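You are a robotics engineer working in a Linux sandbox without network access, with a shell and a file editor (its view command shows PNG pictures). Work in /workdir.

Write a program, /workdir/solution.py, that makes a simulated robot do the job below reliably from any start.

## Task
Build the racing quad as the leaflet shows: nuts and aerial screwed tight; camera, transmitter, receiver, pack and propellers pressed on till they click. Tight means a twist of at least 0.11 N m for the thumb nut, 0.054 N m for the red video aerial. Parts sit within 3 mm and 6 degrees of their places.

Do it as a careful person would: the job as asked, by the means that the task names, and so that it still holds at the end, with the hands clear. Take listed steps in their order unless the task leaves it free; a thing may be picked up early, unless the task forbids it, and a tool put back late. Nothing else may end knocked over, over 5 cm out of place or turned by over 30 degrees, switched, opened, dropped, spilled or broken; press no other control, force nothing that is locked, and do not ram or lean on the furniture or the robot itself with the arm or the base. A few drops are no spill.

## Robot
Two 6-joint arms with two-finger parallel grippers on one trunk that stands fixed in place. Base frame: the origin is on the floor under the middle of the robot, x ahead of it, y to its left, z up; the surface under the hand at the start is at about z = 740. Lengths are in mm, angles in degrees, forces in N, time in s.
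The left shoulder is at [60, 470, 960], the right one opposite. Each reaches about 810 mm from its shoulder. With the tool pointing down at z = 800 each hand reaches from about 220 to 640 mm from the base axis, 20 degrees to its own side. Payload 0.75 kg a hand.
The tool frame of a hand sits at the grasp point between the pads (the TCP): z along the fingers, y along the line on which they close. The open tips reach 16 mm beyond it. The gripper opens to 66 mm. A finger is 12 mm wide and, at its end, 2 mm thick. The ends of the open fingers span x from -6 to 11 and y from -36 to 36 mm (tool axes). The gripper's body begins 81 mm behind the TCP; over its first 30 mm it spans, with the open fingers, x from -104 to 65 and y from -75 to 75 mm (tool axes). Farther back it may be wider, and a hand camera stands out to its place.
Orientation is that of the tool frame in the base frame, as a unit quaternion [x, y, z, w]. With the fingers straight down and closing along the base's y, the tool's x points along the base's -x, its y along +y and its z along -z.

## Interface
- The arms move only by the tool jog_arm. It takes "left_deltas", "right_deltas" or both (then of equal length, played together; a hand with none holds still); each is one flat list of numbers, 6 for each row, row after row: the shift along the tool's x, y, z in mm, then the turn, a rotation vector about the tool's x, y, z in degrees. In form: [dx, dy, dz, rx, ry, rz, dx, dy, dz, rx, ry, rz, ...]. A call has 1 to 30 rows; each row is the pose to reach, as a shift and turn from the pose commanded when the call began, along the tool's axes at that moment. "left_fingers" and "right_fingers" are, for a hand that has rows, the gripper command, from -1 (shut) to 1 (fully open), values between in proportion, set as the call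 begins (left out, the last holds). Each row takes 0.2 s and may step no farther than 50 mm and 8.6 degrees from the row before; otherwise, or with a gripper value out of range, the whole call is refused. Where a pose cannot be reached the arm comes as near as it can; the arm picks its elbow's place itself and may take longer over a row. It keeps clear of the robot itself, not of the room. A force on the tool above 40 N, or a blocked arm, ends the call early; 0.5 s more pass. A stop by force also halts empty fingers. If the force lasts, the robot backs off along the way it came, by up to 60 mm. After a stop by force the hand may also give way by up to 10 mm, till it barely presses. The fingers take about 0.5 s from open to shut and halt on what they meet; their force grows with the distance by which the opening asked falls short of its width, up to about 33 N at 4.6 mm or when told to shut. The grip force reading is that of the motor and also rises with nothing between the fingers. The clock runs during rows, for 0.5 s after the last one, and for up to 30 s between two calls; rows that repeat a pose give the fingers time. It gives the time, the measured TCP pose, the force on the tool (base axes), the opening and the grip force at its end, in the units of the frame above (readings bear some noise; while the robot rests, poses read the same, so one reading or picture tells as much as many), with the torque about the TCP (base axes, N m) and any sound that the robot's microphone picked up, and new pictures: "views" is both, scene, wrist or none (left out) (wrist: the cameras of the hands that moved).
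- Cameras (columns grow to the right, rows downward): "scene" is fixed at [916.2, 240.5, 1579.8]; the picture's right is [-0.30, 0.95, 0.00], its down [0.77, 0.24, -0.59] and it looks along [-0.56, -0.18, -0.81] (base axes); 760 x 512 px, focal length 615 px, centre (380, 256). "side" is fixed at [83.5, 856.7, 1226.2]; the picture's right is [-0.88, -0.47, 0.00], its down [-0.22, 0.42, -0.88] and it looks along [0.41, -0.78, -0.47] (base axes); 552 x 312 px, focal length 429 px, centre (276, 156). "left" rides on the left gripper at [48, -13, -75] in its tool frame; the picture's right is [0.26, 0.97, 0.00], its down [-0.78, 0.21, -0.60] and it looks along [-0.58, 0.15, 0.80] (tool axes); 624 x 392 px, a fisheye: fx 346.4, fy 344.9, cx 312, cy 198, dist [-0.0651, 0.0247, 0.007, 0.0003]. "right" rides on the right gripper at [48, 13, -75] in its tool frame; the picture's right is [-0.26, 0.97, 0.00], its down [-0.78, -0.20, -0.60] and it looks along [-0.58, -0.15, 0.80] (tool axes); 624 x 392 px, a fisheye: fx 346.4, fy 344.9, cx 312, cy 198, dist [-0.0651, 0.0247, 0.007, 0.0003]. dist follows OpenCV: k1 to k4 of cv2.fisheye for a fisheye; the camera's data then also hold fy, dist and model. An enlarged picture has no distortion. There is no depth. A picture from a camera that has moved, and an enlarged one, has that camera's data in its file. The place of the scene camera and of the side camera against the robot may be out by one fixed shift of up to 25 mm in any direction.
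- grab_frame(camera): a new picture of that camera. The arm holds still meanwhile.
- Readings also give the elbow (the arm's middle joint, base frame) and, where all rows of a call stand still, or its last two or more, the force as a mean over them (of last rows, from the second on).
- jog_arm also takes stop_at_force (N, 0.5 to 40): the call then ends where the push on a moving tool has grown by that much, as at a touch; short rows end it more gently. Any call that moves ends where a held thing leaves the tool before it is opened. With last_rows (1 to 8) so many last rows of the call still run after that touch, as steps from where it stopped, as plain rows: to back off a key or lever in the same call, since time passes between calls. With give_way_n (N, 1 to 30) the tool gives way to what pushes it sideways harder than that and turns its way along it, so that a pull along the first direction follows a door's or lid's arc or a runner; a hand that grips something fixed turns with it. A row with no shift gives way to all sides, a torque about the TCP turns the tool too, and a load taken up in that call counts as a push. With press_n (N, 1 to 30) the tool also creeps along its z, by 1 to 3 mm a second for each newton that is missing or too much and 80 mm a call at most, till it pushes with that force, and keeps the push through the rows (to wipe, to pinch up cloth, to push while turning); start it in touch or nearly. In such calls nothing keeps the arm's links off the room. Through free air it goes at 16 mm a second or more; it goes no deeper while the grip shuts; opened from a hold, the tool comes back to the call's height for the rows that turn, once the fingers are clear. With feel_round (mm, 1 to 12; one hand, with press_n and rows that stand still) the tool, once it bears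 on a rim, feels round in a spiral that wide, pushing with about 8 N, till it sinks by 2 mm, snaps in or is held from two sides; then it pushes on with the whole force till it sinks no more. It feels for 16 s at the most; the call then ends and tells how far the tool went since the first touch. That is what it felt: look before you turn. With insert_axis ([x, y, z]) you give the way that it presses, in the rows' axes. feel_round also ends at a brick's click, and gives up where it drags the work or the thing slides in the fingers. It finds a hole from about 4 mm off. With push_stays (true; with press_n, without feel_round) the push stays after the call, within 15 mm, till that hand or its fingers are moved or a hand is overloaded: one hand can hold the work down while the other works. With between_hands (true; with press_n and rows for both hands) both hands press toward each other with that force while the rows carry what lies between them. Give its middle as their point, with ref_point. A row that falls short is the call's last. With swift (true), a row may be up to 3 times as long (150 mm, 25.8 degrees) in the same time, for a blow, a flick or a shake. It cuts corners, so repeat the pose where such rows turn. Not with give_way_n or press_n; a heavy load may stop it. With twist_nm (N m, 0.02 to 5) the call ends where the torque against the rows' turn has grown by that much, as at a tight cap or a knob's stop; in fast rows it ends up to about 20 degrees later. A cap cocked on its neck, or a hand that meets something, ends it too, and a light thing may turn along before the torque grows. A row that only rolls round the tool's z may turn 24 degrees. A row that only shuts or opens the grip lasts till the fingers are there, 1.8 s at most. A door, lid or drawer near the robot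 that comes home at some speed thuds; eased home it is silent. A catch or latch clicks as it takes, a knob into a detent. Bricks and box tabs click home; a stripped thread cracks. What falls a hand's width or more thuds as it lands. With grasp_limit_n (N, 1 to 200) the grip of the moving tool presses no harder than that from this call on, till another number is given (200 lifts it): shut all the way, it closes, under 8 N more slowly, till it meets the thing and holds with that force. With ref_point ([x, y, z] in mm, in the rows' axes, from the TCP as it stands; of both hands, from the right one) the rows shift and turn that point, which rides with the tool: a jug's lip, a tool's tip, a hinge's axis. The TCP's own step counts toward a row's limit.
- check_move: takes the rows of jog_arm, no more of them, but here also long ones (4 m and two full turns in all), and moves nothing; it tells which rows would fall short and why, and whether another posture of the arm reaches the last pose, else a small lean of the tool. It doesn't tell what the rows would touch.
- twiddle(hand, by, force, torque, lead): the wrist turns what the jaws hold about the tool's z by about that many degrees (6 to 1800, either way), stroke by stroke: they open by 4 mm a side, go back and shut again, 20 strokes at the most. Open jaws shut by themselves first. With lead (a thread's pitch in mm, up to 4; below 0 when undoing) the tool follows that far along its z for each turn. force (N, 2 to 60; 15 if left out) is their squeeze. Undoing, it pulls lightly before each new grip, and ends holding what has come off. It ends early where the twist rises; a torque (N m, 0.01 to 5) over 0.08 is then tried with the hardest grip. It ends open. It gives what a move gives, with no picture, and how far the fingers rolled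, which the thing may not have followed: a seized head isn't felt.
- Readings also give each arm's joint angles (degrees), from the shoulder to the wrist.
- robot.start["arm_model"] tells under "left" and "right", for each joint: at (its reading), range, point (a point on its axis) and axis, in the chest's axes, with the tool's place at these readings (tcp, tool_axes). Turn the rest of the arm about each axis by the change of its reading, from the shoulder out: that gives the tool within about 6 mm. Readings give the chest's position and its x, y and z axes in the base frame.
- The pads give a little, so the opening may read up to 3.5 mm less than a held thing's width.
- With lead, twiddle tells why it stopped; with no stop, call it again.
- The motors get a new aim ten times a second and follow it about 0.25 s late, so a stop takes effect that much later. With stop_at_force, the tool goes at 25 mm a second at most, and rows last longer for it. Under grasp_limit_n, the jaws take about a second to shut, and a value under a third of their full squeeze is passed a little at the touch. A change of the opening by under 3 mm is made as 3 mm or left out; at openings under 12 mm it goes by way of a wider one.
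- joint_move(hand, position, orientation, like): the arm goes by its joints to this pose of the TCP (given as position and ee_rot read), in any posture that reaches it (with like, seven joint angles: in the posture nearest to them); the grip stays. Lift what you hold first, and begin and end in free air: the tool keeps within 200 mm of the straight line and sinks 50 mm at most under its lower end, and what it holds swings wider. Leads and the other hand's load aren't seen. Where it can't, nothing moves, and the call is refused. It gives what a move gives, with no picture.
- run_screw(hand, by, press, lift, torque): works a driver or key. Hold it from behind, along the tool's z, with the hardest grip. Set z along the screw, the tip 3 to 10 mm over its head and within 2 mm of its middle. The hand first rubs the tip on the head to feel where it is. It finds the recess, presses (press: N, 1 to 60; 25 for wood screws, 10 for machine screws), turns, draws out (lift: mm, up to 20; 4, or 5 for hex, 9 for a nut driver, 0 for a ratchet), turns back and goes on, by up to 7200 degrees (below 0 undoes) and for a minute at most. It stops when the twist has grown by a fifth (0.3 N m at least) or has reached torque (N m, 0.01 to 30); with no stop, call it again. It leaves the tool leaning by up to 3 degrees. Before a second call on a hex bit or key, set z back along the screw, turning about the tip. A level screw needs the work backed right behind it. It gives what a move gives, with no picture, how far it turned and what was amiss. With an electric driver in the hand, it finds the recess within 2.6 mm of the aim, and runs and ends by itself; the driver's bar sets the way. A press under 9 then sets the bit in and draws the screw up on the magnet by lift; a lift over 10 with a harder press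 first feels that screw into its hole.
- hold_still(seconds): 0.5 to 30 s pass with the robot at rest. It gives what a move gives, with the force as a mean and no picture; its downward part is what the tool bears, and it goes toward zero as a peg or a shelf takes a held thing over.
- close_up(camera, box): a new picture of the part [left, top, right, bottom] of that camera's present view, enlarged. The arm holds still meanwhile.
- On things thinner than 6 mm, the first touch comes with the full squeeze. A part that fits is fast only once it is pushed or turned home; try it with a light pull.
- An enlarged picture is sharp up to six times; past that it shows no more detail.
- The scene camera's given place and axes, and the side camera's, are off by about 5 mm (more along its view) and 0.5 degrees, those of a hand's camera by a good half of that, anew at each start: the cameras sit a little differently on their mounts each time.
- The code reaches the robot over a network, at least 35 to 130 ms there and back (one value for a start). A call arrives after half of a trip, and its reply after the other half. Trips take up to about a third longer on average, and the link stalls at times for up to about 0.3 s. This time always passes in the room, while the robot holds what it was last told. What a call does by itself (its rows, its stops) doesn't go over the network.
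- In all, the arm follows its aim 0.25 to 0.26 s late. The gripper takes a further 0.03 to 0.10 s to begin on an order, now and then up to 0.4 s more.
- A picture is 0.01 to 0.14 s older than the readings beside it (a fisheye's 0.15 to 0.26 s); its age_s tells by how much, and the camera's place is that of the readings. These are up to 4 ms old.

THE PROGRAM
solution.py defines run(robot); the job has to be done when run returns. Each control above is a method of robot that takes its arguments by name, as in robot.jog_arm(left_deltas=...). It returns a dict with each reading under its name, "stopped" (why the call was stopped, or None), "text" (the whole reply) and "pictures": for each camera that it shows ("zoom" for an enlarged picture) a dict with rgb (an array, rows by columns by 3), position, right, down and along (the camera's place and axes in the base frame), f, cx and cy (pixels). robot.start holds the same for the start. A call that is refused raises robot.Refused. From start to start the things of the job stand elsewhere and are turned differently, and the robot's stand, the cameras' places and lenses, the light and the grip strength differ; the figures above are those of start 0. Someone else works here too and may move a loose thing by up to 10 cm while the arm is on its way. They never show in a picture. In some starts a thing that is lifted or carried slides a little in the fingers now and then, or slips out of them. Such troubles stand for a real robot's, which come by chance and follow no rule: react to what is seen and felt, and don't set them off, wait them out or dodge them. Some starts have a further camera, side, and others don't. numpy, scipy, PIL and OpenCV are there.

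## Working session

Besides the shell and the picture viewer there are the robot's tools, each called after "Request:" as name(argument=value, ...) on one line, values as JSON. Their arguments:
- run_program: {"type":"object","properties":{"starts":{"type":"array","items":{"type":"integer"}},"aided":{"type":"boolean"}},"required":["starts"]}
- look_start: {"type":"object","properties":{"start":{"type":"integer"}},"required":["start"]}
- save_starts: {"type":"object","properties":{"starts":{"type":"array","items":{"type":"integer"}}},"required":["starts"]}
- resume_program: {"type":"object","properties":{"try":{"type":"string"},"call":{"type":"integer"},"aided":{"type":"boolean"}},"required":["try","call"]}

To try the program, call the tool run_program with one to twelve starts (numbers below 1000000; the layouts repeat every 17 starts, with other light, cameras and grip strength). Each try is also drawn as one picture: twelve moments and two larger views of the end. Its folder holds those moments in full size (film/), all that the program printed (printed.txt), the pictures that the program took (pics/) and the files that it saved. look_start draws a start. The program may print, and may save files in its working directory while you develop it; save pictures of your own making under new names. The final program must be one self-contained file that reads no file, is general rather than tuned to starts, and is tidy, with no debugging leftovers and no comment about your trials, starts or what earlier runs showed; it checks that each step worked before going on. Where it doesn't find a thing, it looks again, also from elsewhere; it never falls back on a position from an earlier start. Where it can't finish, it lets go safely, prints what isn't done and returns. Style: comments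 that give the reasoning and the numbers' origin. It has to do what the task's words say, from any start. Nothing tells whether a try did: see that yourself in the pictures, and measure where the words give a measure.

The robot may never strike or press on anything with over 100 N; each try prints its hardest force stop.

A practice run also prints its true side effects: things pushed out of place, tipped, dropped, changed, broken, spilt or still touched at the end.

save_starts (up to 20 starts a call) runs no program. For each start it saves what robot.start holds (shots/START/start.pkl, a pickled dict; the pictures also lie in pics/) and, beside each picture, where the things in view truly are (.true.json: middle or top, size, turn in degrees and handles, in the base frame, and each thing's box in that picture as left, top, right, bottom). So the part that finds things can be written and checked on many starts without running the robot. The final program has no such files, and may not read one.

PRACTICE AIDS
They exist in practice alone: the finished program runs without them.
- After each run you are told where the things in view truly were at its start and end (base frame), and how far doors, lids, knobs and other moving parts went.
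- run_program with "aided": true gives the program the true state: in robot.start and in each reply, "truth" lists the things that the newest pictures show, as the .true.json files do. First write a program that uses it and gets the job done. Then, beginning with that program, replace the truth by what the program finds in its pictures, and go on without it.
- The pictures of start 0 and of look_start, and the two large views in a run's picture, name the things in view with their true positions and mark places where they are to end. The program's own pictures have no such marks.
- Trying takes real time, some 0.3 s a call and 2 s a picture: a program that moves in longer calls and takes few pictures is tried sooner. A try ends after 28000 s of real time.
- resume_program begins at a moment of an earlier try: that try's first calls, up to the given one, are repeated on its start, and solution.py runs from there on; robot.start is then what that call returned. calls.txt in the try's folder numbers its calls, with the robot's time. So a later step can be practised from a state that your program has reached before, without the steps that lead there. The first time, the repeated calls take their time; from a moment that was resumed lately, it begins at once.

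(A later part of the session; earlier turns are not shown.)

```bash
cd /workdir && cat src/a_*.py src/b_*.py src/c_*.py
```

```text
import collections
import itertools

import cv2
import numpy as np
from scipy.spatial import ConvexHull
from scipy.spatial.transform import Rotation

cv2.setNumThreads(1)

# ============================================================================
# Geometry.  A pose is a 4 x 4 matrix; lengths are mm, angles degrees unless a
# name says otherwise.
# ============================================================================
X, Y, Z = np.eye(3)
EYE = np.eye(4)
SIGNS = list(itertools.product((-1, 1), repeat=2))


def unit(v):
    v = np.asarray(v, float)
    return v / (np.linalg.norm(v, axis=-1, keepdims=True) + 1e-12)


def norm(v):
    return float(np.linalg.norm(v))


def exp_rot(radians):
    return cv2.Rodrigues(np.asarray(radians, float))[0]


def log_rot(R):
    """The rotation vector of R, in radians."""
    return Rotation.from_matrix(R).as_rotvec()


def rot(axis, degrees):
    return exp_rot(unit(axis) * np.radians(degrees))


def angle(a, b):
    return float(np.degrees(np.arccos(np.clip(unit(a) @ unit(b), -1, 1))))


def turn_of(R):
    return float(np.degrees(np.arccos(np.clip((np.trace(R[:3, :3]) - 1) / 2, -1, 1))))


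def align(a, b):
    """The smallest rotation that takes the direction a to the direction b."""
    axis = np.cross(a, b)
    if norm(axis) < 1e-9:
        axis = np.cross(a, X if abs(unit(a)[0]) < 0.9 else Y)
    return rot(axis, angle(a, b))


def heading(v):
    return float(np.degrees(np.arctan2(v[1], v[0])))


def spin(axis, degrees):
    """Rotations about x, y or z (0, 1, 2), one for each angle of an array."""
    a, i, j = np.radians(degrees), (axis + 1) % 3, (axis + 2) % 3
    R = np.zeros(np.shape(a) + (3, 3))
    R[..., axis, axis] = 1
    R[..., i, i] = R[..., j, j] = np.cos(a)
    R[..., j, i], R[..., i, j] = np.sin(a), -np.sin(a)
    return R


def wrap(value, period=360.0):
    return (value + period / 2) % period - period / 2


def pose(R=None, p=(0, 0, 0)):
    """A pose, or an array of poses."""
    R = np.eye(3) if R is None else R
    T = np.zeros(np.broadcast_shapes(R.shape[:-2], np.shape(p)[:-1]) + (4, 4))
    T[..., :3, :3], T[..., :3, 3], T[..., 3, 3] = R, p, 1
    return T


def shift(*p):
    return pose(None, p if len(p) == 3 else p[0])


def about(point, R):
    """The rotation R about a point, as a pose."""
    return pose(R, point - R @ point)


def inv(T):
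    R = np.swapaxes(T[..., :3, :3], -1, -2)
    return pose(R, -(R @ T[..., :3, 3:])[..., 0])


def apply(T, points):
    """Points moved by a pose; an array of poses gives an array of such sets."""
    moved = np.asarray(points, float) @ np.swapaxes(T[..., :3, :3], -1, -2)
    return moved + (T[..., None, :3, 3] if moved.ndim == T.ndim else T[..., :3, 3])


def gap(A, B):
    """The step from pose B to pose A: its turn (radians) and the move of the origin."""
    turn = log_rot(A[..., :3, :3] @ np.swapaxes(B[..., :3, :3], -1, -2))
    return np.concatenate([turn, A[..., :3, 3] - B[..., :3, 3]], -1)


def stepped(T, step):
    return pose(exp_rot(step[:3]) @ T[:3, :3], T[:3, 3] + step[3:])


def carry(lever):
    """The matrix that gives a step (turn, move) anew for a point so far away."""
    M = np.eye(6)
    M[3:, :3] = np.cross(lever, np.eye(3))
    return M


def between(A, B, share):
    """The pose that lies this share of the way from A to B."""
    R = A[:3, :3] @ exp_rot(share * log_rot(A[:3, :3].T @ B[:3, :3]))
    return pose(R, A[:3, 3] + share * (B[:3, 3] - A[:3, 3]))


# ============================================================================
# Shapes.  Every thing is a union of convex solids with flat marks on them.
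# One description serves to find a thing, to measure it and to keep clear of it.
# ============================================================================
# Hue, its tolerance, then the ranges of saturation and of brightness (as a
# share of the mat's), wide enough for shadow on one side and glare on the other.
COLOURS = {
    "red": (358, 13, 0.28, 2, 0.12, 9),
    "orange": (22, 9, 0.58, 2, 0.2, 9),
    "yellow": (48, 11, 0.5, 2, 0.3, 9),
    "gold": (41, 15, 0.64, 2, 0.15, 9),
    "green": (135, 35, 0.25, 2, 0.15, 9),
    "blue": (218, 16, 0.42, 2, 0.25, 9),
    "purple": (282, 22, 0.25, 2, 0.15, 9),
    "wood": (36, 10, 0.2, 0.66, 0.3, 9),
    "cream": (0, 999, -1, 0.33, 0.9, 9),
    "white": (0, 999, -1, 0.17, 1.0, 9),
    "pale": (0, 999, -1, 0.3, 0.3, 9),
    "steel": (0, 999, -1, 0.36, 0.1, 9),
    "carbon": (0, 999, -1, 0.45, -1, 0.8),
    "black": (0, 999, -1, 2, -1, 0.55),
    "any": (0, 999, -1, 2, -1, 9),
}
COLOUR_INDEX = {name: i for i, name in enumerate(COLOURS)}
COLOUR_TABLE = np.array(list(COLOURS.values()), np.float32)
TELLING = np.array([name not in ("pale", "steel", "any") for name in COLOURS])
MOST_FACES = 26


def disc(radius, x=0.0, y=0.0, corners=None):
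    corners = corners or (24 if radius > 5 else 16 if radius > 1.9 else 12)
    a = np.arange(corners) * 2 * np.pi / corners
    return np.c_[x + radius * np.cos(a), y + radius * np.sin(a)]


def rect(x0, x1, y0, y1, radius=0.0):
    """A rectangle, anticlockwise, its corners rounded by the radius."""
    (x0, x1), (y0, y1) = sorted((x0, x1)), sorted((y0, y1))
    r = radius
    corners = [(x1 - r, y1 - r), (x0 + r, y1 - r), (x0 + r, y0 + r), (x1 - r, y0 + r)]
    steps = np.radians([0, 30, 60, 90] if r else [0])
    return np.array([(x + r * np.cos(a + k * np.pi / 2), y + r * np.sin(a + k * np.pi / 2))
                     for k, (x, y) in enumerate(corners) for a in steps])


class Solid:
    """The convex body between two outlines of like form at two heights; a faint one shows no edges."""

    def __init__(self, colour, low, z0, z1, high=None, at=EYE, bevel=0.0, side=None, faint=False):
        high = low if high is None else high
        n = len(low)
        V = apply(at, np.r_[np.c_[low, np.full(n, z0)], np.c_[high, np.full(n, z1)]])
        i, j = np.arange(n), np.roll(np.arange(n), -1)
        sides = unit(np.cross(V[n + j] - V[i], V[n + i] - V[j]))
        self.normals = np.r_[sides, [-at[:3, 2]], [at[:3, 2]]]
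        offsets = -(V @ self.normals.T).max(0)
        self.planes = np.c_[self.normals, offsets]
        self.vertices, self.bevel, self.faint = V, bevel, faint
        self.faces = [(a, b, n + b, n + a) for a, b in zip(i, j)] + [tuple(i), tuple(n + i)]
        self.colours = [COLOUR_INDEX[side or colour]] * n + [COLOUR_INDEX[colour]] * 2
        # Each edge: its two ends and the two faces that meet in it.
        self.edges = np.r_[np.c_[i, j, i, np.full(n, n)], np.c_[n + i, n + j, i, np.full(n, n + 1)],
                           np.c_[j, n + j, i, j]]


def rod(colour, radius, z0, z1, x=0.0, y=0.0, top=None, **more):
    low = disc(radius, x, y)
    return Solid(colour, low, z0, z1, disc(top or radius, x, y, len(low)), **more)


class Mark:
    """A print or an opening in a face that looks along the z of 'at'."""

    def __init__(self, colour, outline, z, at=EYE):
        self.colour, self.outline = COLOUR_INDEX[colour], np.asarray(outline, np.float32)
        self.at = at @ shift(0, 0, z)

    def covers(self, points):
        local = apply(inv(self.at), points)
        return np.array([abs(z) < 0.05 and cv2.pointPolygonTest(self.outline, (x, y), False) >= 0
                         for x, y, z in local.tolist()], bool)


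class Shape:
    """Solids and marks, with points spread along their edges and over their faces."""

    def __init__(self, items, step=1.2):
        self.solids = [s for s in items if isinstance(s, Solid)]
        self.marks = [m for m in items if isinstance(m, Mark)]
        self.vertices = np.concatenate([s.vertices for s in self.solids])
        low, high = self.vertices.min(0), self.vertices.max(0)
        self.centre, self.radius = (low + high) / 2, norm(high - low) / 2
        self.planes = np.array([np.r_[s.planes, s.planes[[0] * (MOST_FACES - len(s.planes))]]
                                for s in self.solids], np.float32)
        self.middles = np.array([s.vertices.mean(0) for s in self.solids])
        self.radii = np.array([np.linalg.norm(s.vertices - s.vertices.mean(0), axis=1).max()
                               for s in self.solids])
        self._sample_edges(step)
        self._sample_faces(1.7 * step)

    def edge_table(self):
        """A row for each edge: ends, face normals, outward way, colours, bevel."""
        rows = []
        for s in (s for s in self.solids if not s.faint):
            a, b, f, g = s.edges.T
            colours = np.array(s.colours)
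            rows.append(np.c_[s.vertices[a], s.vertices[b], s.normals[f], s.normals[g],
                              unit(s.normals[f] + s.normals[g]), colours[f], colours[g],
                              np.full(len(a), s.bevel)])
        for m in self.marks:
            a = apply(m.at, np.c_[m.outline, np.zeros(len(m.outline))])
            b, up = np.roll(a, -1, 0), np.tile(m.at[:3, 2], (len(a), 1))
            rows.append(np.c_[a, b, up, up, unit(np.cross(b - a, up)),
                              np.tile([m.colour, m.colour, 0], (len(a), 1))])
        return np.concatenate(rows)

    def _sample_edges(self, step):
        table = self.edge_table()
        lengths = np.linalg.norm(table[:, 3:6] - table[:, :3], axis=1)
        counts = np.ceil(lengths / step).astype(int)
        row = np.repeat(np.arange(len(table)), counts)
        share = np.concatenate([(np.arange(n) + 0.5) / n for n in counts])
        t = table[row]
        points = t[:, :3] + share[:, None] * (t[:, 3:6] - t[:, :3])
        n1, n2 = t[:, 6:9], t[:, 9:12]
        bend = (n1 * n2).sum(1)
        # An edge is none where it is buried, or where a face of like colour runs on.
        square = (np.abs(bend) < 0.3)[:, None]
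        gone = self.depth(points + 0.1 * (n1 + n2)) < 0
        for a, b, colour in ((n1, n2, t[:, 15]), (n2, n1, t[:, 16])):
            depths = self.depths(points + np.where(square, 0.2 * (b - a), 0.1 * (a + b)))
            alike = np.array([s.colours[-1] for s in self.solids]) == colour[:, None]
            gone |= ((depths < 0) & alike).any(1) & (self.depth(points + 0.2 * (a + b)) > 0) \
                & (self.depth(points + 0.2 * (a - b)) > 0)
        keep = np.random.default_rng(0).permutation(np.nonzero(~gone)[0])
        t = t[keep]
        self.edge_row, self.edge_share, self.edge_points = row[keep], share[keep], points[keep]
        self.edge_along, self.edge_out = unit(t[:, 3:6] - t[:, :3]), t[:, 12:15]
        self.edge_normals = np.stack([t[:, 6:9], t[:, 9:12]])
        self.edge_colours, self.edge_bevel = t[:, 15:17].T.astype(int), t[:, 17]
        self.edge_length = (lengths / counts)[row[keep]]
        self.edge_printed = bend[keep] > 0.9999
        self.edge_sharp = bend[keep] < 0.8

    def _sample_faces(self, step):
        rng, points, normals, colours = np.random.default_rng(0), [], [], []
        for s in self.solids:
            for face, normal, colour in zip(s.faces, s.normals, s.colours):
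                v = s.vertices[list(face)]
                a, b = v[1:-1] - v[0], v[2:] - v[0]
                areas = np.linalg.norm(np.cross(a, b), axis=1) / 2
                count = int(areas.sum() / step ** 2 + rng.random())
                k = rng.choice(len(areas), count, p=areas / areas.sum())
                u = np.sort(rng.random((count, 2)), axis=1)
                points.append(v[0] + u[:, :1] * a[k] + (u[:, 1:] - u[:, :1]) * b[k])
                normals += [normal] * count
                colours += [colour] * count
        points, normals, colours = np.concatenate(points), np.array(normals), np.array(colours)
        for m in self.marks:
            colours[m.covers(points)] = m.colour
        keep = rng.permutation(np.nonzero(self.depth(points + 0.1 * normals) > 0)[0])
        self.face_points, self.face_normals = points[keep], normals[keep]
        self.face_colours, self.face_area = colours[keep], step ** 2

    def depths(self, points):
        """How far each point lies outside each solid, at the least (below 0: inside)."""
        gap = np.linalg.norm(points[:, None] - self.middles, axis=2) - self.radii
        i, k = np.nonzero(gap < 12)
        planes = self.planes[k]
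        exact = (np.einsum("nfc,nc->nf", planes[..., :3], points[i]) + planes[..., 3]).max(1)
        gap[i, k] = np.maximum(exact, gap[i, k])
        return gap

    def depth(self, points):
        return self.depths(points).min(1)

    def hides(self, points, eye, margin=-0.12):
        """Which points the solids, grown by the margin, hide from an eye."""
        way = eye - points
        to_middle = self.middles - eye
        along = unit(-way) @ to_middle.T
        near = (to_middle ** 2).sum(1) - along ** 2 < (self.radii + abs(margin)) ** 2
        i, k = np.nonzero(near)
        planes = self.planes[k]
        start = np.einsum("nfc,nc->nf", planes[..., :3], points[i].astype(np.float32))
        rate = np.einsum("nfc,nc->nf", planes[..., :3], way[i].astype(np.float32))
        t = -(start + planes[..., 3] - margin) / np.where(np.abs(rate) < 1e-6, 1e-6, rate)
        enter = np.where(rate <= -1e-6, t, 0).max(1)
        leave = np.where(rate > -1e-6, t, 1).min(1)
        hidden = np.zeros(len(points), bool)
        hidden[i[enter < leave]] = True
        return hidden


# ============================================================================
# The kit, measured from close pictures against the mat's 20 mm grid.  Each part
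# is drawn as it sits in the finished quad: x to the tail, z up, z = 0 its foot.
# ============================================================================
UNDER = pose(rot(X, 180))
STACK, PEG = 15.25, 28.35               # the tall and the short pins, on the diagonals
POST_X, POST_Y, POST_TOP = 54.2, 21.0, 29.0
NOSE_SEAT, TAIL_SEAT = -67.3, 72.3
MOTOR, SOCKET = 95.0, 4.5               # the motor along its arm, the socket on the transmitter


def pin(radius, low, high, x=0.0, y=0.0):
    """A steel pin with a chamfered tip."""
    return [rod("steel", radius, low, high - 2.2, x, y),
            rod("steel", radius, high - 2.2, high, x, y, top=radius - 1)]


def base_plate():
    """The base plate in its wooden jig; z = 0 is the plate's top."""
    items = [Solid("carbon", rect(-82.5, 88.5, -27.1, 27.1, 5), -3, 0),
             Solid("carbon", rect(-35.2, 35.2, -35.2, 35.2, 5), -3, 0), Mark("any", disc(6.9), 0)]
    for s in (-1, 1):
        items += [Mark("any", rect(s * 36.2, s * 48.2, -6.9, 6.9, 3), 0),
                  Solid("wood", rect(-10, 10, s * 35.7, s * 43.7), -9, 0)]
    items += [Solid("wood", rect(x, x + 8, -12, 12), -9, 0) for x in (-91, 89)]
    for sx, sy in SIGNS:
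        items += pin(1.85, 0, 27, sx * STACK, sy * STACK) + pin(1.85, 0, 9, sx * PEG, sy * PEG)
        x, y = sx * POST_X, sy * POST_Y
        items += [rod("red", 3, 0, POST_TOP, x, y)] + pin(2, POST_TOP, 41, x, y)
        for middle, a, b, high in ((NOSE_SEAT, 10, 10, 6), (TAIL_SEAT, 11.35, 12.35, 7)):
            x, y = middle + sx * a, sy * b
            items += [Solid("orange", rect(x, x + sx * 2.4, y - sy * 4.4, y + sy * 2.4), 0, high),
                      Solid("orange", rect(x - sx * 4.4, x + sx * 2.4, y, y + sy * 2.4), 0, high)]
    return Shape(items, 1.5)


def motor_arm():
    """x runs from the inner hole to the motor; the foot under the motor reaches the mat."""
    return Shape([
        Solid("white", rect(-7.5, MOTOR, -6.55, 6.55, 2), 0, 5, side="pale"),
        rod("white", 14, 0, 5, MOTOR, side="pale"),
        Solid("black", rect(28.7, 84, -1.7, 1.7), 5, 6.5),
        Solid("black", rect(44.8, 54.6, -6.8, 6.8), -0.3, 6.6),
        rod("orange", 7, -9, 0, MOTOR, top=9), rod("black", 11, 5, 8, MOTOR),
        rod("steel", 12.05, 8, 17.4, MOTOR), rod("red", 12.05, 17.4, 22.1, MOTOR), *pin(1.5, 22.1, 30.2, MOTOR)
    ] + [Mark("black", disc(2.15, hole), z, at) for hole in (0, 18.5) for z, at in ((5, EYE), (0, UNDER))])


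def grommets():
    return [item for sx, sy in SIGNS for item in (
        rod("black", 3.95, 0, 9, sx * STACK, sy * STACK), Mark("black", disc(2.15, sx * STACK, sy * STACK), 9))]


def speed_controller():
    return Shape(grommets() + [
        Solid("green", rect(-21, 21, -21, 21, 3), 3.6, 5.1), Solid("pale", rect(-8.7, 8.7, -21, 21), 5.1, 8.5),
        Solid("yellow", rect(19, 33, -8, 8), 0.7, 8.5, bevel=0.6)])


def flight_controller():
    arrow = [(-18.5, 0), (-12, -6), (-12, -2.2), (-5.5, -2.2), (-5.5, 2.2), (-12, 2.2), (-12, 6)]
    return Shape(grommets() + [
        Solid("blue", rect(-21, 21, -21, 21, 3), 3.6, 5.1), Solid("black", rect(-2, 10, -6, 6), 5.1, 6),
        Mark("white", arrow, 5.1)
    ] + [Solid("white", rect(-8, 8, s * 15, s * 21.1), 0.5, 8.6, side="pale") for s in (-1, 1)])


def nose_camera():
    return Shape([Solid("red", rect(-9.5, 9.5, -9.5, 9.5), 0, 24, bevel=1.1),
                  rod("black", 6.6, 9.5, 18.4, at=pose(rot(Y, -90), (0, 0, 15)), bevel=0.5)], 0.8)


def transmitter():
    return Shape([
        Solid("steel", rect(-11.1, 11.1, -12, 12), 0, 13.9, bevel=0.5),
        Solid("gold", disc(4.3, SOCKET, 0, 6), 13.9, 17.8), rod("gold", 2.9, 17.8, 25.4, SOCKET),
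        rod("gold", 2.9, 25.4, 27, SOCKET, top=1.9)
    ] + [Solid("steel", rect(-10, -3.4, y - 0.7, y + 0.7), 13.9, 16.5, faint=True)
         for y in (-10.3, -6.5, -2.2, 2.2, 6.5, 10.3)], 0.8)


def top_plate():
    return Shape([
        Solid("white", rect(-63.2, 62.2, -28.1, 28.1, 5), 0, 3, side="pale"),
        Solid("orange", rect(-54, -46, -4, 4), 3, 8, bevel=0.6), Mark("any", rect(44.2, 56, -7.9, 7.9, 3), 3)
    ] + [Solid("orange", rect(x, x + 2.5, -9.2, 9.2), 3, 9, bevel=0.6) for x in (-34.2, 39.7)]
        + [Solid("orange", rect(-20, 28, s * 17.6, s * 20.6), 3, 11.9, bevel=0.6) for s in (-1, 1)]
        + [Mark("any", disc(2.25, sx * POST_X, sy * POST_Y), z, at) for sx, sy in SIGNS
           for z, at in ((3, EYE), (0, UNDER))], 1.5)


def thumb_nut():
    """Its flat ends mirror the lamps, so they may have any colour."""
    return Shape([rod("any", 6.9, 0, 11.05, side="gold"), Mark("black", disc(2.25), 11.05),
                  Mark("black", disc(2.25), 0, UNDER)], 0.6)


def race_pack():
    return Shape([
        Solid("yellow", rect(-35, 35, -17, 17), 0, 26, bevel=2.2),
        Solid("black", rect(35, 45, -6.9, 6.9), 14, 22, bevel=0.6)
    ] + [Mark("black", rect(s * 21, s * 26.8, -15, 15), 26) for s in (-1, 1)], 1.3)


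def receiver():
    return Shape([Solid("white", rect(-11, 11, -11, 11), 0, 9, bevel=1, side="pale"),
                  Solid("cream", rect(-10, 10, -10, 10), 9, 13, bevel=0.4, side="pale"),
                  Mark("pale", disc(6), 13)], 0.8)


def aerial():
    return Shape([rod("gold", 5.9, 0, 12.7), rod("gold", 5.9, 12.7, 14.2, top=4.8),
                  rod("black", 2.3, 14.2, 55), rod("red", 9, 55, 71), rod("red", 9, 71, 74.1, top=6)], 1)


def propeller(colour, pitch):
    """The blades lie along y; each is near enough a flat leaf, pitched about its length."""
    leaf = np.array([(3.2, 6), (6.6, 21), (6.8, 31), (4.6, 43.5), (1.2, 51.3)])
    leaf = np.r_[leaf, leaf[::-1] * (-1, 1)]
    blades = [Solid(colour, leaf, -0.2, 0.2, at=pose(rot(Z, a) @ rot(Y, pitch), (0, 0, 4.5))) for a in (0, 180)]
    return Shape([rod(colour, 6.4, 0, 8.9), Mark("black", disc(1.7), 8.9)] + blades, 1)


# The hand, measured by the other hand's camera.  Cuts through the finger on the
# tool's +y side, its tip in the plane y = 0: z, then the ranges of x and of y.
FINGER_CUTS = [(16, -2.3, 7.3, -0.3, 1.05), (-22, -17.9, 14.6, 4, 18), (-32, -22.5, 18, 5, 22),
               (-44, -28, 27, 6.5, 25), (-70, -26, 24, 7, 25)]
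# The rail, the small camera, the motor, the housing behind it and the wrist: ranges of x, y and z.
BODY_BOXES = [(-24, 32, -77, 77, -98, -68), (30, 68, -27, 27, -90, -64), (-42, 28, -28, 28, -132, -90),
              (-108, -40, -28, 28, -138, -88), (-38, 38, -38, 38, -225, -130)]


def finger(side, opening=0.0):
    def cut(row):
        return rect(row[1], row[2], side * (row[3] + opening / 2), side * (row[4] + opening / 2))

    return Shape([Solid("black", cut(b), b[0], a[0], cut(a)) for a, b in zip(FINGER_CUTS, FINGER_CUTS[1:])], 1)
```

```bash
cd /workdir && cat src/d_*.py src/e_*.py
```

```text
# ============================================================================
# Pictures, and fitting shapes to them.
# ============================================================================
def likeness(hsv, colour):
    """How well pixels fit the colours of these indices, from 0 to 1."""
    hue, wide, s0, s1, v0, v1 = np.moveaxis(COLOUR_TABLE[colour], -1, 0)
    off = np.abs((hsv[..., 0] - hue + 180) % 360 - 180)
    s, v = hsv[..., 1], hsv[..., 2]
    least = np.minimum((wide - off) / 8, np.minimum(s - s0, s1 - s) / 0.12)
    return np.clip(0.5 + np.minimum(least, np.minimum(v - v0, v1 - v) / 0.2), 0, 1)


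def lookup(image, pixels):
    flat = np.ascontiguousarray(pixels, np.float32).reshape(-1, 2)
    padded = np.resize(flat, (-(-len(flat) // 1000), 1000, 2))
    values = cv2.remap(image, padded, None, cv2.INTER_LINEAR, borderMode=cv2.BORDER_REPLICATE)
    return values.reshape(-1, *image.shape[2:])[:len(flat)].reshape(*pixels.shape[:-1], *image.shape[2:])


class Picture:
    """An enlarged picture (so free of distortion) and the pose of its camera."""

    RECENT = collections.deque()        # only the pictures used last keep their large working copies

    def __init__(self, data, camera, grey=None):
        self.rgb, self.camera = np.asarray(data["rgb"], np.uint8), camera
        self.f, self.middle = data["f"], np.array([data["cx"], data["cy"]])
        self.size = np.array(self.rgb.shape[1::-1])
        self.blockers = []
        self.grey = self._mat_colour(grey)
        self._copies = {}

    def _kept(self, name, make):
        if self in self.RECENT:
            self.RECENT.remove(self)
        self.RECENT.append(self)
        if len(self.RECENT) > 4:
            self.RECENT.popleft()._copies.clear()
        if name not in self._copies:
            self._copies[name] = make()
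        return self._copies[name]

    def _mat_colour(self, last):
        """The mat is the largest pale, nearly grey area; it sets the white balance."""
        small = cv2.resize(self.rgb, (78, 78), interpolation=cv2.INTER_AREA).reshape(-1, 3) + 1.0
        hue = small / small.mean(1, keepdims=True)
        like = (small.mean(1) > 90) & (np.abs(hue - (0.96, 1.0, 1.04)).max(1) < 0.14)
        if last is not None:
            like &= np.abs(hue - last / last.mean()).max(1) < 0.05
        if like.mean() < 0.1:
            return np.array([165.0, 172.0, 178.0]) if last is None else last
        return np.median(small[like], axis=0)

    @property
    def balanced(self):
        """The colours, scaled so that the mat has brightness 1 and is as blue-grey as it is."""
        gain = (np.array([0.94, 0.98, 1.0]) / self.grey).astype(np.float32)
        return self._kept("balanced", lambda: cv2.GaussianBlur(self.rgb.astype(np.float32), (0, 0), 0.8) * gain)

    def like_mat(self):
        """Where the picture has the mat's tint, which the wood, the paper and the floor lack."""
        red, green, blue = cv2.split(cv2.GaussianBlur(self.balanced, (0, 0), 3))
        return (green > 0.33) & (np.abs(blue - red - 0.09 * green) < 0.1 * green) \
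            & (np.abs(blue + red - 2 * green) < 0.12 * green)

    def colour_at(self, pixels):
        rgb = lookup(self.balanced, pixels)
        return cv2.cvtColor(rgb.reshape(-1, 1, 3), cv2.COLOR_RGB2HSV).reshape(rgb.shape)

    def _slopes(self, blur):
        """The products of the colour slopes, as shares of the brightness around."""
        smooth = cv2.GaussianBlur(self.rgb.astype(np.float32), (0, 0), blur)
        level = cv2.blur(smooth.mean(2), (int(6 * blur) | 1,) * 2) + 30
        dx, dy = (cv2.Sobel(smooth, cv2.CV_32F, k, 1 - k) for k in (1, 0))
        sums = np.dstack([np.einsum("ijk,ijk->ij", a, b) for a, b in ((dx, dx), (dx, dy), (dy, dy))])
        return sums * (((blur + 0.8) * 0.18 / level) ** 2)[..., None]

    def edge_strength(self, pixels, normals, blur):
        """The step of colour across lines with these normals, less that along them."""
        xx, xy, yy = np.moveaxis(lookup(self._kept(blur, lambda: self._slopes(blur)), pixels), -1, 0)
        nx, ny = normals[..., 0], normals[..., 1]
        across = xx * nx * nx + 2 * xy * nx * ny + yy * ny * ny
        return np.sqrt(np.maximum(across - 3 * (xx + yy - across), 0))

    def project(self, points):
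        """Pixels and depths of points of the world."""
        local = (points - self.camera[:3, 3]) @ self.camera[:3, :3]
        return self.middle + self.f * local[..., :2] / np.maximum(local[..., 2:], 1), local[..., 2]

    def rays(self, pixels):
        flat = (np.asarray(pixels, float) - self.middle) / self.f
        return np.concatenate([flat, np.ones_like(flat[..., :1])], -1) @ self.camera[:3, :3].T

    def on_level(self, pixels, z):
        rays, eye = self.rays(pixels), self.camera[:3, 3]
        return eye + rays * ((z - eye[2]) / np.minimum(rays[..., 2], -1e-3))[..., None]

    def inside(self, pixels, margin=3):
        return ((pixels > margin) & (pixels < self.size - 1 - margin)).all(-1)

    def open_view(self, others=()):
        """A mask of the pixels that neither the fingers nor the other things cover."""
        mask = np.ones(self.size[::-1], np.uint8)
        for shape, T, margin in self._covers(others):
            for solid in shape.solids:
                pixels, depths = self.project(apply(T, solid.vertices))
                if depths.min() > 2:
                    hull = cv2.convexHull(pixels.astype(np.int32))
                    cv2.fillConvexPoly(mask, hull, 0)
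                    cv2.polylines(mask, [hull], True, 0, int(min(2 * (margin + 0.7) * self.f / depths.mean() + 2, 99)))
        return mask

    def _covers(self, others):
        return [(s, self.camera @ T, margin) for s, T, margin in self.blockers] + [(s, T, 0.0) for s, T in others]

    def shows(self, points, others=()):
        """Which points lie in the picture with neither the fingers nor other things before them."""
        pixels, depths = self.project(points)
        seen = self.inside(pixels) & (depths > 20)
        for shape, T, margin in self._covers(others):
            back = inv(T)
            eye = apply(back, self.camera[:3, 3])
            local = apply(back, points[seen])
            seen[seen] = ~shape.hides(local + (margin + 0.5) * unit(eye - local), eye, margin)
        return seen


def outline(shape, T, picture, others=(), most=600, only=None):
    """The shape's edge points that the picture should show, and what is known of each."""
    eye = apply(inv(T), picture.camera[:3, 3])
    facing = np.einsum("knc,nc->kn", shape.edge_normals, unit(eye - shape.edge_points))
    front = facing > 0
    rim = front[0] != front[1]
    wanted = rim | (facing.min(0) > 0.15) & (shape.edge_sharp | shape.edge_printed)
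    index = np.nonzero(wanted if only is None else wanted & only)[0]
    index = index[picture.inside(picture.project(apply(T, shape.edge_points[index]))[0])]
    share = min(1.0, 1.6 * most / max(len(index), 1))
    index = index[:int(1.6 * most)]
    points = shape.edge_points[index]
    index = index[~shape.hides(points, eye)]
    points, along, out = shape.edge_points[index], shape.edge_along[index], shape.edge_out[index]
    # A rounded edge shows its rim where the line of sight grazes it.
    graze = unit(np.cross(along, eye - points))
    graze *= np.where((graze * out).sum(1) < 0, -1, 1)[:, None]
    bulge = np.where(rim[index, None], graze, out)
    points = apply(T, points + shape.edge_bevel[index, None] * (bulge - 2 ** 0.5 * out))
    seen = picture.shows(points, others)
    index, points = index[seen], points[seen]
    normals = graze[seen] @ T[:3, :3].T
    pixels, depths = picture.project(points)
    across = normals @ picture.camera[:3, :2]
    stretch = picture.f / depths / np.maximum(np.linalg.norm(across, axis=1), 1e-6)
    foreshortening = np.linalg.norm(np.cross(along[seen], unit(eye - shape.edge_points[index])), axis=1)
    face = np.argmax(facing[:, index], axis=0)
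    return dict(index=index, points=points, normals=normals, pixels=pixels, across=unit(across),
                scale=stretch, length=shape.edge_length[index] * foreshortening / share,
                colour=shape.edge_colours[face, index], crease=~(rim | shape.edge_printed)[index])


def edges_near(picture, line, reach):
    """Up to four edges of the picture across each outline point: offsets in mm and merits."""
    scale = float(np.median(line["scale"]))
    pixels = float(np.clip(reach * scale, 3, 90))
    blur = 1.0 if pixels < 16 else 2.0
    steps = np.arange(-int(pixels / blur) - 1, int(pixels / blur) + 2) * blur
    across = line["across"][:, None]
    strength = picture.edge_strength(line["pixels"][:, None] + steps[:, None] * across, across, blur)
    before, here, after = strength[:, :-2], strength[:, 1:-1], strength[:, 2:]
    peaks = np.where((here > before) & (here >= after), here, 0)
    best = np.argsort(-peaks / (1 + np.abs(steps[1:-1]) / pixels), axis=1)[:, :4]
    before, here, after, peaks = (np.take_along_axis(a, best, 1) for a in (before, here, after, peaks))
    offset = steps[1:-1][best] + blur * np.clip(
        0.5 * (before - after) / np.minimum(before - 2 * here + after, -1e-9), -0.5, 0.5)
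    # An edge is the likelier ours, the more its inner side has our colour and its outer has not.
    aside = np.clip(0.6 * scale, 2, 4)
    colour = line["colour"][:, None]
    inner, outer = (likeness(picture.colour_at(
        line["pixels"][:, None] + (offset + d)[..., None] * across), colour) for d in (-aside, aside))
    rim = TELLING[colour] & ~line["crease"][:, None]
    merit = peaks ** 2 / (peaks ** 2 + 0.07 ** 2) * (0.2 + 0.8 * inner) * (1 - 0.4 * outer * rim)
    return offset / line["scale"][:, None], merit


class Fit:
    """A fitted pose, how well its edges and colours agree, and how sure it is."""

    def __init__(self, T, edges=0.0, length=0.0, colours=0.0, area=0.0, information=None):
        self.T, self.edges, self.length = T, edges, length
        self.colours, self.area, self.information = colours, area, information

    @property
    def quality(self):
        """From 0 to 1; a right pose gets over a half.  Little to go by counts against it."""
        return (0.7 * self.edges + 0.3 * self.colours) * self.length / (self.length + 10)


def belief(turn, move, R=None):
    """The information of a pose known to these degrees and mm about and along the axes R."""
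    R = np.eye(3) if R is None else R
    information = np.zeros((6, 6))
    information[:3, :3] = R @ np.diag(np.radians(np.ones(3) * turn) ** -2.0) @ R.T
    information[3:, 3:] = R @ np.diag((np.ones(3) * move) ** -2.0) @ R.T
    return information


def edge_equations(picture, line, offset, merit, centre, step, width):
    """Weights and residuals of the edges once the pose has made a step (turn, move)."""
    J = np.c_[np.cross(line["points"] - centre, line["normals"]), line["normals"]]
    miss = offset - (J @ step)[:, None]
    pull = merit * np.exp(-0.5 * (miss / width) ** 2)
    pull /= pull.sum(1, keepdims=True) + 0.25
    # Errors of the model and of the edge run on along some 8 mm, so count that as one reading.
    noise = np.hypot(0.12, 0.5 / line["scale"]) + 0.15 * width + 0.15 * line["crease"]
    weight = pull * (line["length"] / 8 / noise ** 2)[:, None]
    return J, weight.sum(1), (weight * offset).sum(1)


def fit(shape, T, pictures, prior, reach=4.0, others=(), most=500, only=None, finest=0.0):
    """Move the shape from T, held back by the prior, till its edges lie on those of the pictures.

    It looks 'reach' mm to either side at first, and half as far in each further round.
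    """
    first, anchor = T, apply(T, shape.centre)
    information = prior
    while True:
        centre = apply(T, shape.centre)
        lines = [(p, outline(shape, T, p, others, most, only)) for p in pictures]
        lines = [(p, line, *edges_near(p, line, reach)) for p, line in lines if len(line["index"]) > 5]
        if not lines:
            return Fit(T, information=prior)
        pixel = 1 / max(np.median(line["scale"]) for _, line, _, _ in lines)
        least = max(0.25, 0.9 * pixel, finest)
        gone = np.r_[log_rot(T[:3, :3] @ first[:3, :3].T), centre - anchor]
        step = np.zeros(6)
        for width in np.maximum(reach * np.array([0.6, 0.5, 0.4, 0.33, 0.27, 0.22, 0.2]), least):
            information, pull = prior.copy(), -prior @ gone
            for p, line, offset, merit in lines:
                J, weight, target = edge_equations(p, line, offset, merit, centre, step, width)
                information += J.T @ (J * weight[:, None])
                pull += J.T @ target
            step = np.linalg.solve(information, pull)
        T = shift(step[3:]) @ about(centre, exp_rot(step[:3])) @ T
        if reach <= 3.2 * least:
            return judge(shape, T, pictures, others, most, only, information)
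        reach = max(reach / 2, 3 * least)


def judge(shape, T, pictures, others=(), most=500, only=None, information=None):
    """How much of the shape's outline and colour the pictures bear out at this pose."""
    length, found, (area, agreeing) = 0.0, 0.0, np.zeros((2, len(COLOURS)))
    for picture in pictures:
        line = outline(shape, T, picture, others, most, only)
        if len(line["index"]) <= 5:
            continue
        width = max(0.35, 0.9 / np.median(line["scale"]))
        offset, merit = edges_near(picture, line, 2.5 * width)
        support = np.minimum(1.5 * merit, 1) * np.exp(-0.5 * (offset / width) ** 2)
        weight = line["length"] * np.where(line["crease"], 0.5, 1)
        length, found = length + weight.sum(), found + weight @ support.max(1)
        eye = apply(inv(T), picture.camera[:3, 3])
        points, colours = shape.face_points[:most], shape.face_colours[:most]
        facing = (shape.face_normals[:most] * unit(eye - points)).sum(1)
        seen = (facing > 0.1) & TELLING[colours]
        seen[seen] = ~shape.hides(points[seen], eye)
        seen[seen] = picture.shows(apply(T, points[seen]), others)
        if seen.any():
            like = likeness(picture.colour_at(picture.project(apply(T, points[seen]))[0]), colours[seen])
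            weight = facing[seen] * shape.face_area * len(shape.face_points) / len(points)
            area += np.bincount(colours[seen], weight, len(area))
            agreeing += np.bincount(colours[seen], weight * like, len(area))
    # A small patch of another colour tells much, so each colour counts by the root of its area.
    colours = (agreeing / np.sqrt(area + 1e-6)).sum() / np.sqrt(area + 1e-6).sum()
    return Fit(T, found / max(length, 1e-6), length, colours, area.sum(), information)


# ============================================================================
# The mat's grid tells where a camera truly is: wholly, but for steps of one
# square.  The world frame is the base frame, shifted so that the grid's lines
# lie at multiples of its pitch.
# ============================================================================
PITCH = 20.0
TABLE, MAT = 740.0, 749.0


class Grid:
    """The faint bright lines in a picture, as rays of the camera."""

    def __init__(self, picture, on_mat=None):
        camera = picture.camera
        distance = (camera[2, 3] - MAT) / max(0.4, -camera[2, 2])
        pixels, normals, self.weights = self._ridges(picture, distance)
        R = camera[:3, :3]
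        here = picture.on_level(pixels, MAT)
        along = unit(picture.on_level(pixels + normals[:, ::-1] * (-1, 1), MAT) - here)
        rays = picture.rays(pixels)
        self.axis = np.argmin(np.abs(along[:, :2]), axis=1)
        keep = (np.abs(along[:, :2]).min(1) < 0.3) & (unit(rays)[:, 2] < -0.4)
        if on_mat is not None:
            keep &= on_mat(here)
        self.rays, self.axis, self.weights = rays[keep] @ R, self.axis[keep], self.weights[keep]
        self.usable = min((self.axis == k).sum() for k in (0, 1)) > 100
        self.pixels_a_mm = picture.f / distance

    @staticmethod
    def _ridges(picture, distance):
        """Points on crests of brightness about 1 mm wide, away from edges and colour."""
        rgb = picture.rgb.astype(np.float32)
        s = float(np.clip(0.55 * picture.f / distance, 1.3, 4))
        smooth = cv2.GaussianBlur(np.log(rgb.mean(2) + 8), (0, 0), s)

        def slope(image, k):
            return cv2.Sobel(image, cv2.CV_32F, 1 - k, k, scale=1 / 8)

        gx, gy = slope(smooth, 0), slope(smooth, 1)
        xx, xy, yy = slope(gx, 0), slope(gx, 1), slope(gy, 1)
        bend = (xx + yy - np.sqrt((xx - yy) ** 2 + 4 * xy ** 2)) / 2
        bad = (np.hypot(gx, gy) * s > 0.06) | ~picture.like_mat()
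        bad = cv2.dilate(bad.astype(np.uint8), np.ones((int(4 * s) | 1,) * 2, np.uint8)) > 0
        bad[:6] = bad[-6:] = bad[:, :6] = bad[:, -6:] = True
        v, u = np.nonzero((-bend * s * s > 0.003) & ~bad)
        a = 0.5 * np.arctan2(2 * xy[v, u], (xx - yy)[v, u]) + np.pi / 2
        normals = np.c_[np.cos(a), np.sin(a)]
        crest = -(gx[v, u] * normals[:, 0] + gy[v, u] * normals[:, 1]) / bend[v, u]
        # Grain makes short crests, a line long ones.
        crests = np.zeros(bad.shape, np.uint8)
        crests[v, u] = np.abs(crest) < 0.6
        _, labels, stats, _ = cv2.connectedComponentsWithStats(crests)
        on = (crests[v, u] > 0) & (stats[labels[v, u], 2:4].max(1) > 5 * s + 2)
        weights = np.minimum(-bend[v, u] * s * s / 0.015, 1)
        return (np.c_[u, v] + crest[:, None] * normals)[on], normals[on], weights[on]

    def _sharpness(self, k, R, height, angles):
        """How sharply one family of lines bunches, for each turn about z and tilt along it."""
        mine = np.nonzero(self.axis == k)[0]
        mine = mine[np.argsort(-self.weights[mine])[:2000]]
        weights = np.tile(self.weights[mine], len(angles))
        cos, sin = (f(np.radians(angles))[:, None] for f in (np.cos, np.sin))
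        table = []
        for yaw in angles:
            r = self.rays[mine] @ (rot(Z, yaw) @ R).T
            place = r[:, k] * height / -(r[:, 2] * cos + (1 - 2 * k) * r[:, 1 - k] * sin)
            place = (np.clip(place + 600, 0, 1198) + 1200 * np.arange(len(angles))[:, None]).ravel()
            low, size = place.astype(int), 1200 * len(angles)
            counts = np.bincount(low, weights * (low + 1 - place), size) \
                + np.bincount(low + 1, weights * (place - low), size)
            counts = counts.reshape(len(angles), -1)
            table.append(((counts - cv2.blur(counts, (9, 1))) ** 2).sum(1))
        return np.array(table) / np.max(table)

    def search(self, camera):
        """The camera's pose, from a guess that may be 9 degrees and a sixth in height out."""
        R, eye = camera[:3, :3], camera[:3, 3].copy()
        angles = np.arange(-9, 9.1, 0.5)
        first, second = (self._sharpness(k, R, eye[2] - MAT, angles) for k in (0, 1))
        i = np.argmax(first.max(1) + second.max(1))
        R = exp_rot(np.radians([angles[first[i].argmax()], angles[second[i].argmax()], 0])) \
            @ rot(Z, angles[i]) @ R
        rays = self.rays @ R.T
        heights = (eye[2] - MAT) * np.arange(0.84, 1.16, 0.003)
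        waves = [(self.weights * np.exp(2j * np.pi * rays[:, k] / -rays[:, 2] * heights[:, None] / PITCH)
                  )[:, self.axis == k].sum(1) for k in (0, 1)]
        i = np.argmax(abs(waves[0]) + abs(waves[1]))
        eye[2] = MAT + heights[i]
        for k in (0, 1):
            eye[k] += wrap(-np.angle(waves[k][i]) / (2 * np.pi) * PITCH - eye[k], PITCH)
        return self.track(pose(R, eye), belief(2, 8))

    def track(self, camera, prior):
        """The pose near the guess that lays the lines on the grid, its information, or None."""
        first, rows = camera, np.arange(len(self.axis))
        # Some 15 mm of a clear line count as one reading, good to 0.12 mm.
        worth = self.weights / (15 * self.pixels_a_mm) / 0.12 ** 2
        for width in (6, 4.5, 3, 2.2, 1.5, 1, 0.8, 0.7, 0.6, 0.6):
            rays = self.rays @ camera[:3, :3].T
            rays *= ((MAT - camera[2, 3]) / rays[:, 2])[:, None]
            miss = wrap(camera[self.axis, 3] + rays[rows, self.axis], PITCH)
            normals = np.eye(3)[self.axis]
            normals[:, 2] = -rays[rows, self.axis] / rays[:, 2]
            J = np.c_[np.cross(rays, normals), normals]
            weight = worth * np.clip(1 - (miss / width) ** 2, 0, 1) ** 2 * min(1, 1.5 / width)
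            information = J.T @ (J * weight[:, None])
            pull = -J.T @ (weight * miss) - prior @ gap(camera, first)
            camera = stepped(camera, np.linalg.solve(information + prior, pull))
        on = np.abs(miss) < 0.5
        if self.weights[on].sum() < 0.35 * self.weights.sum() \
                or min(worth[on & (self.axis == k)].sum() for k in (0, 1)) < 150:
            return None
        return camera, information
```

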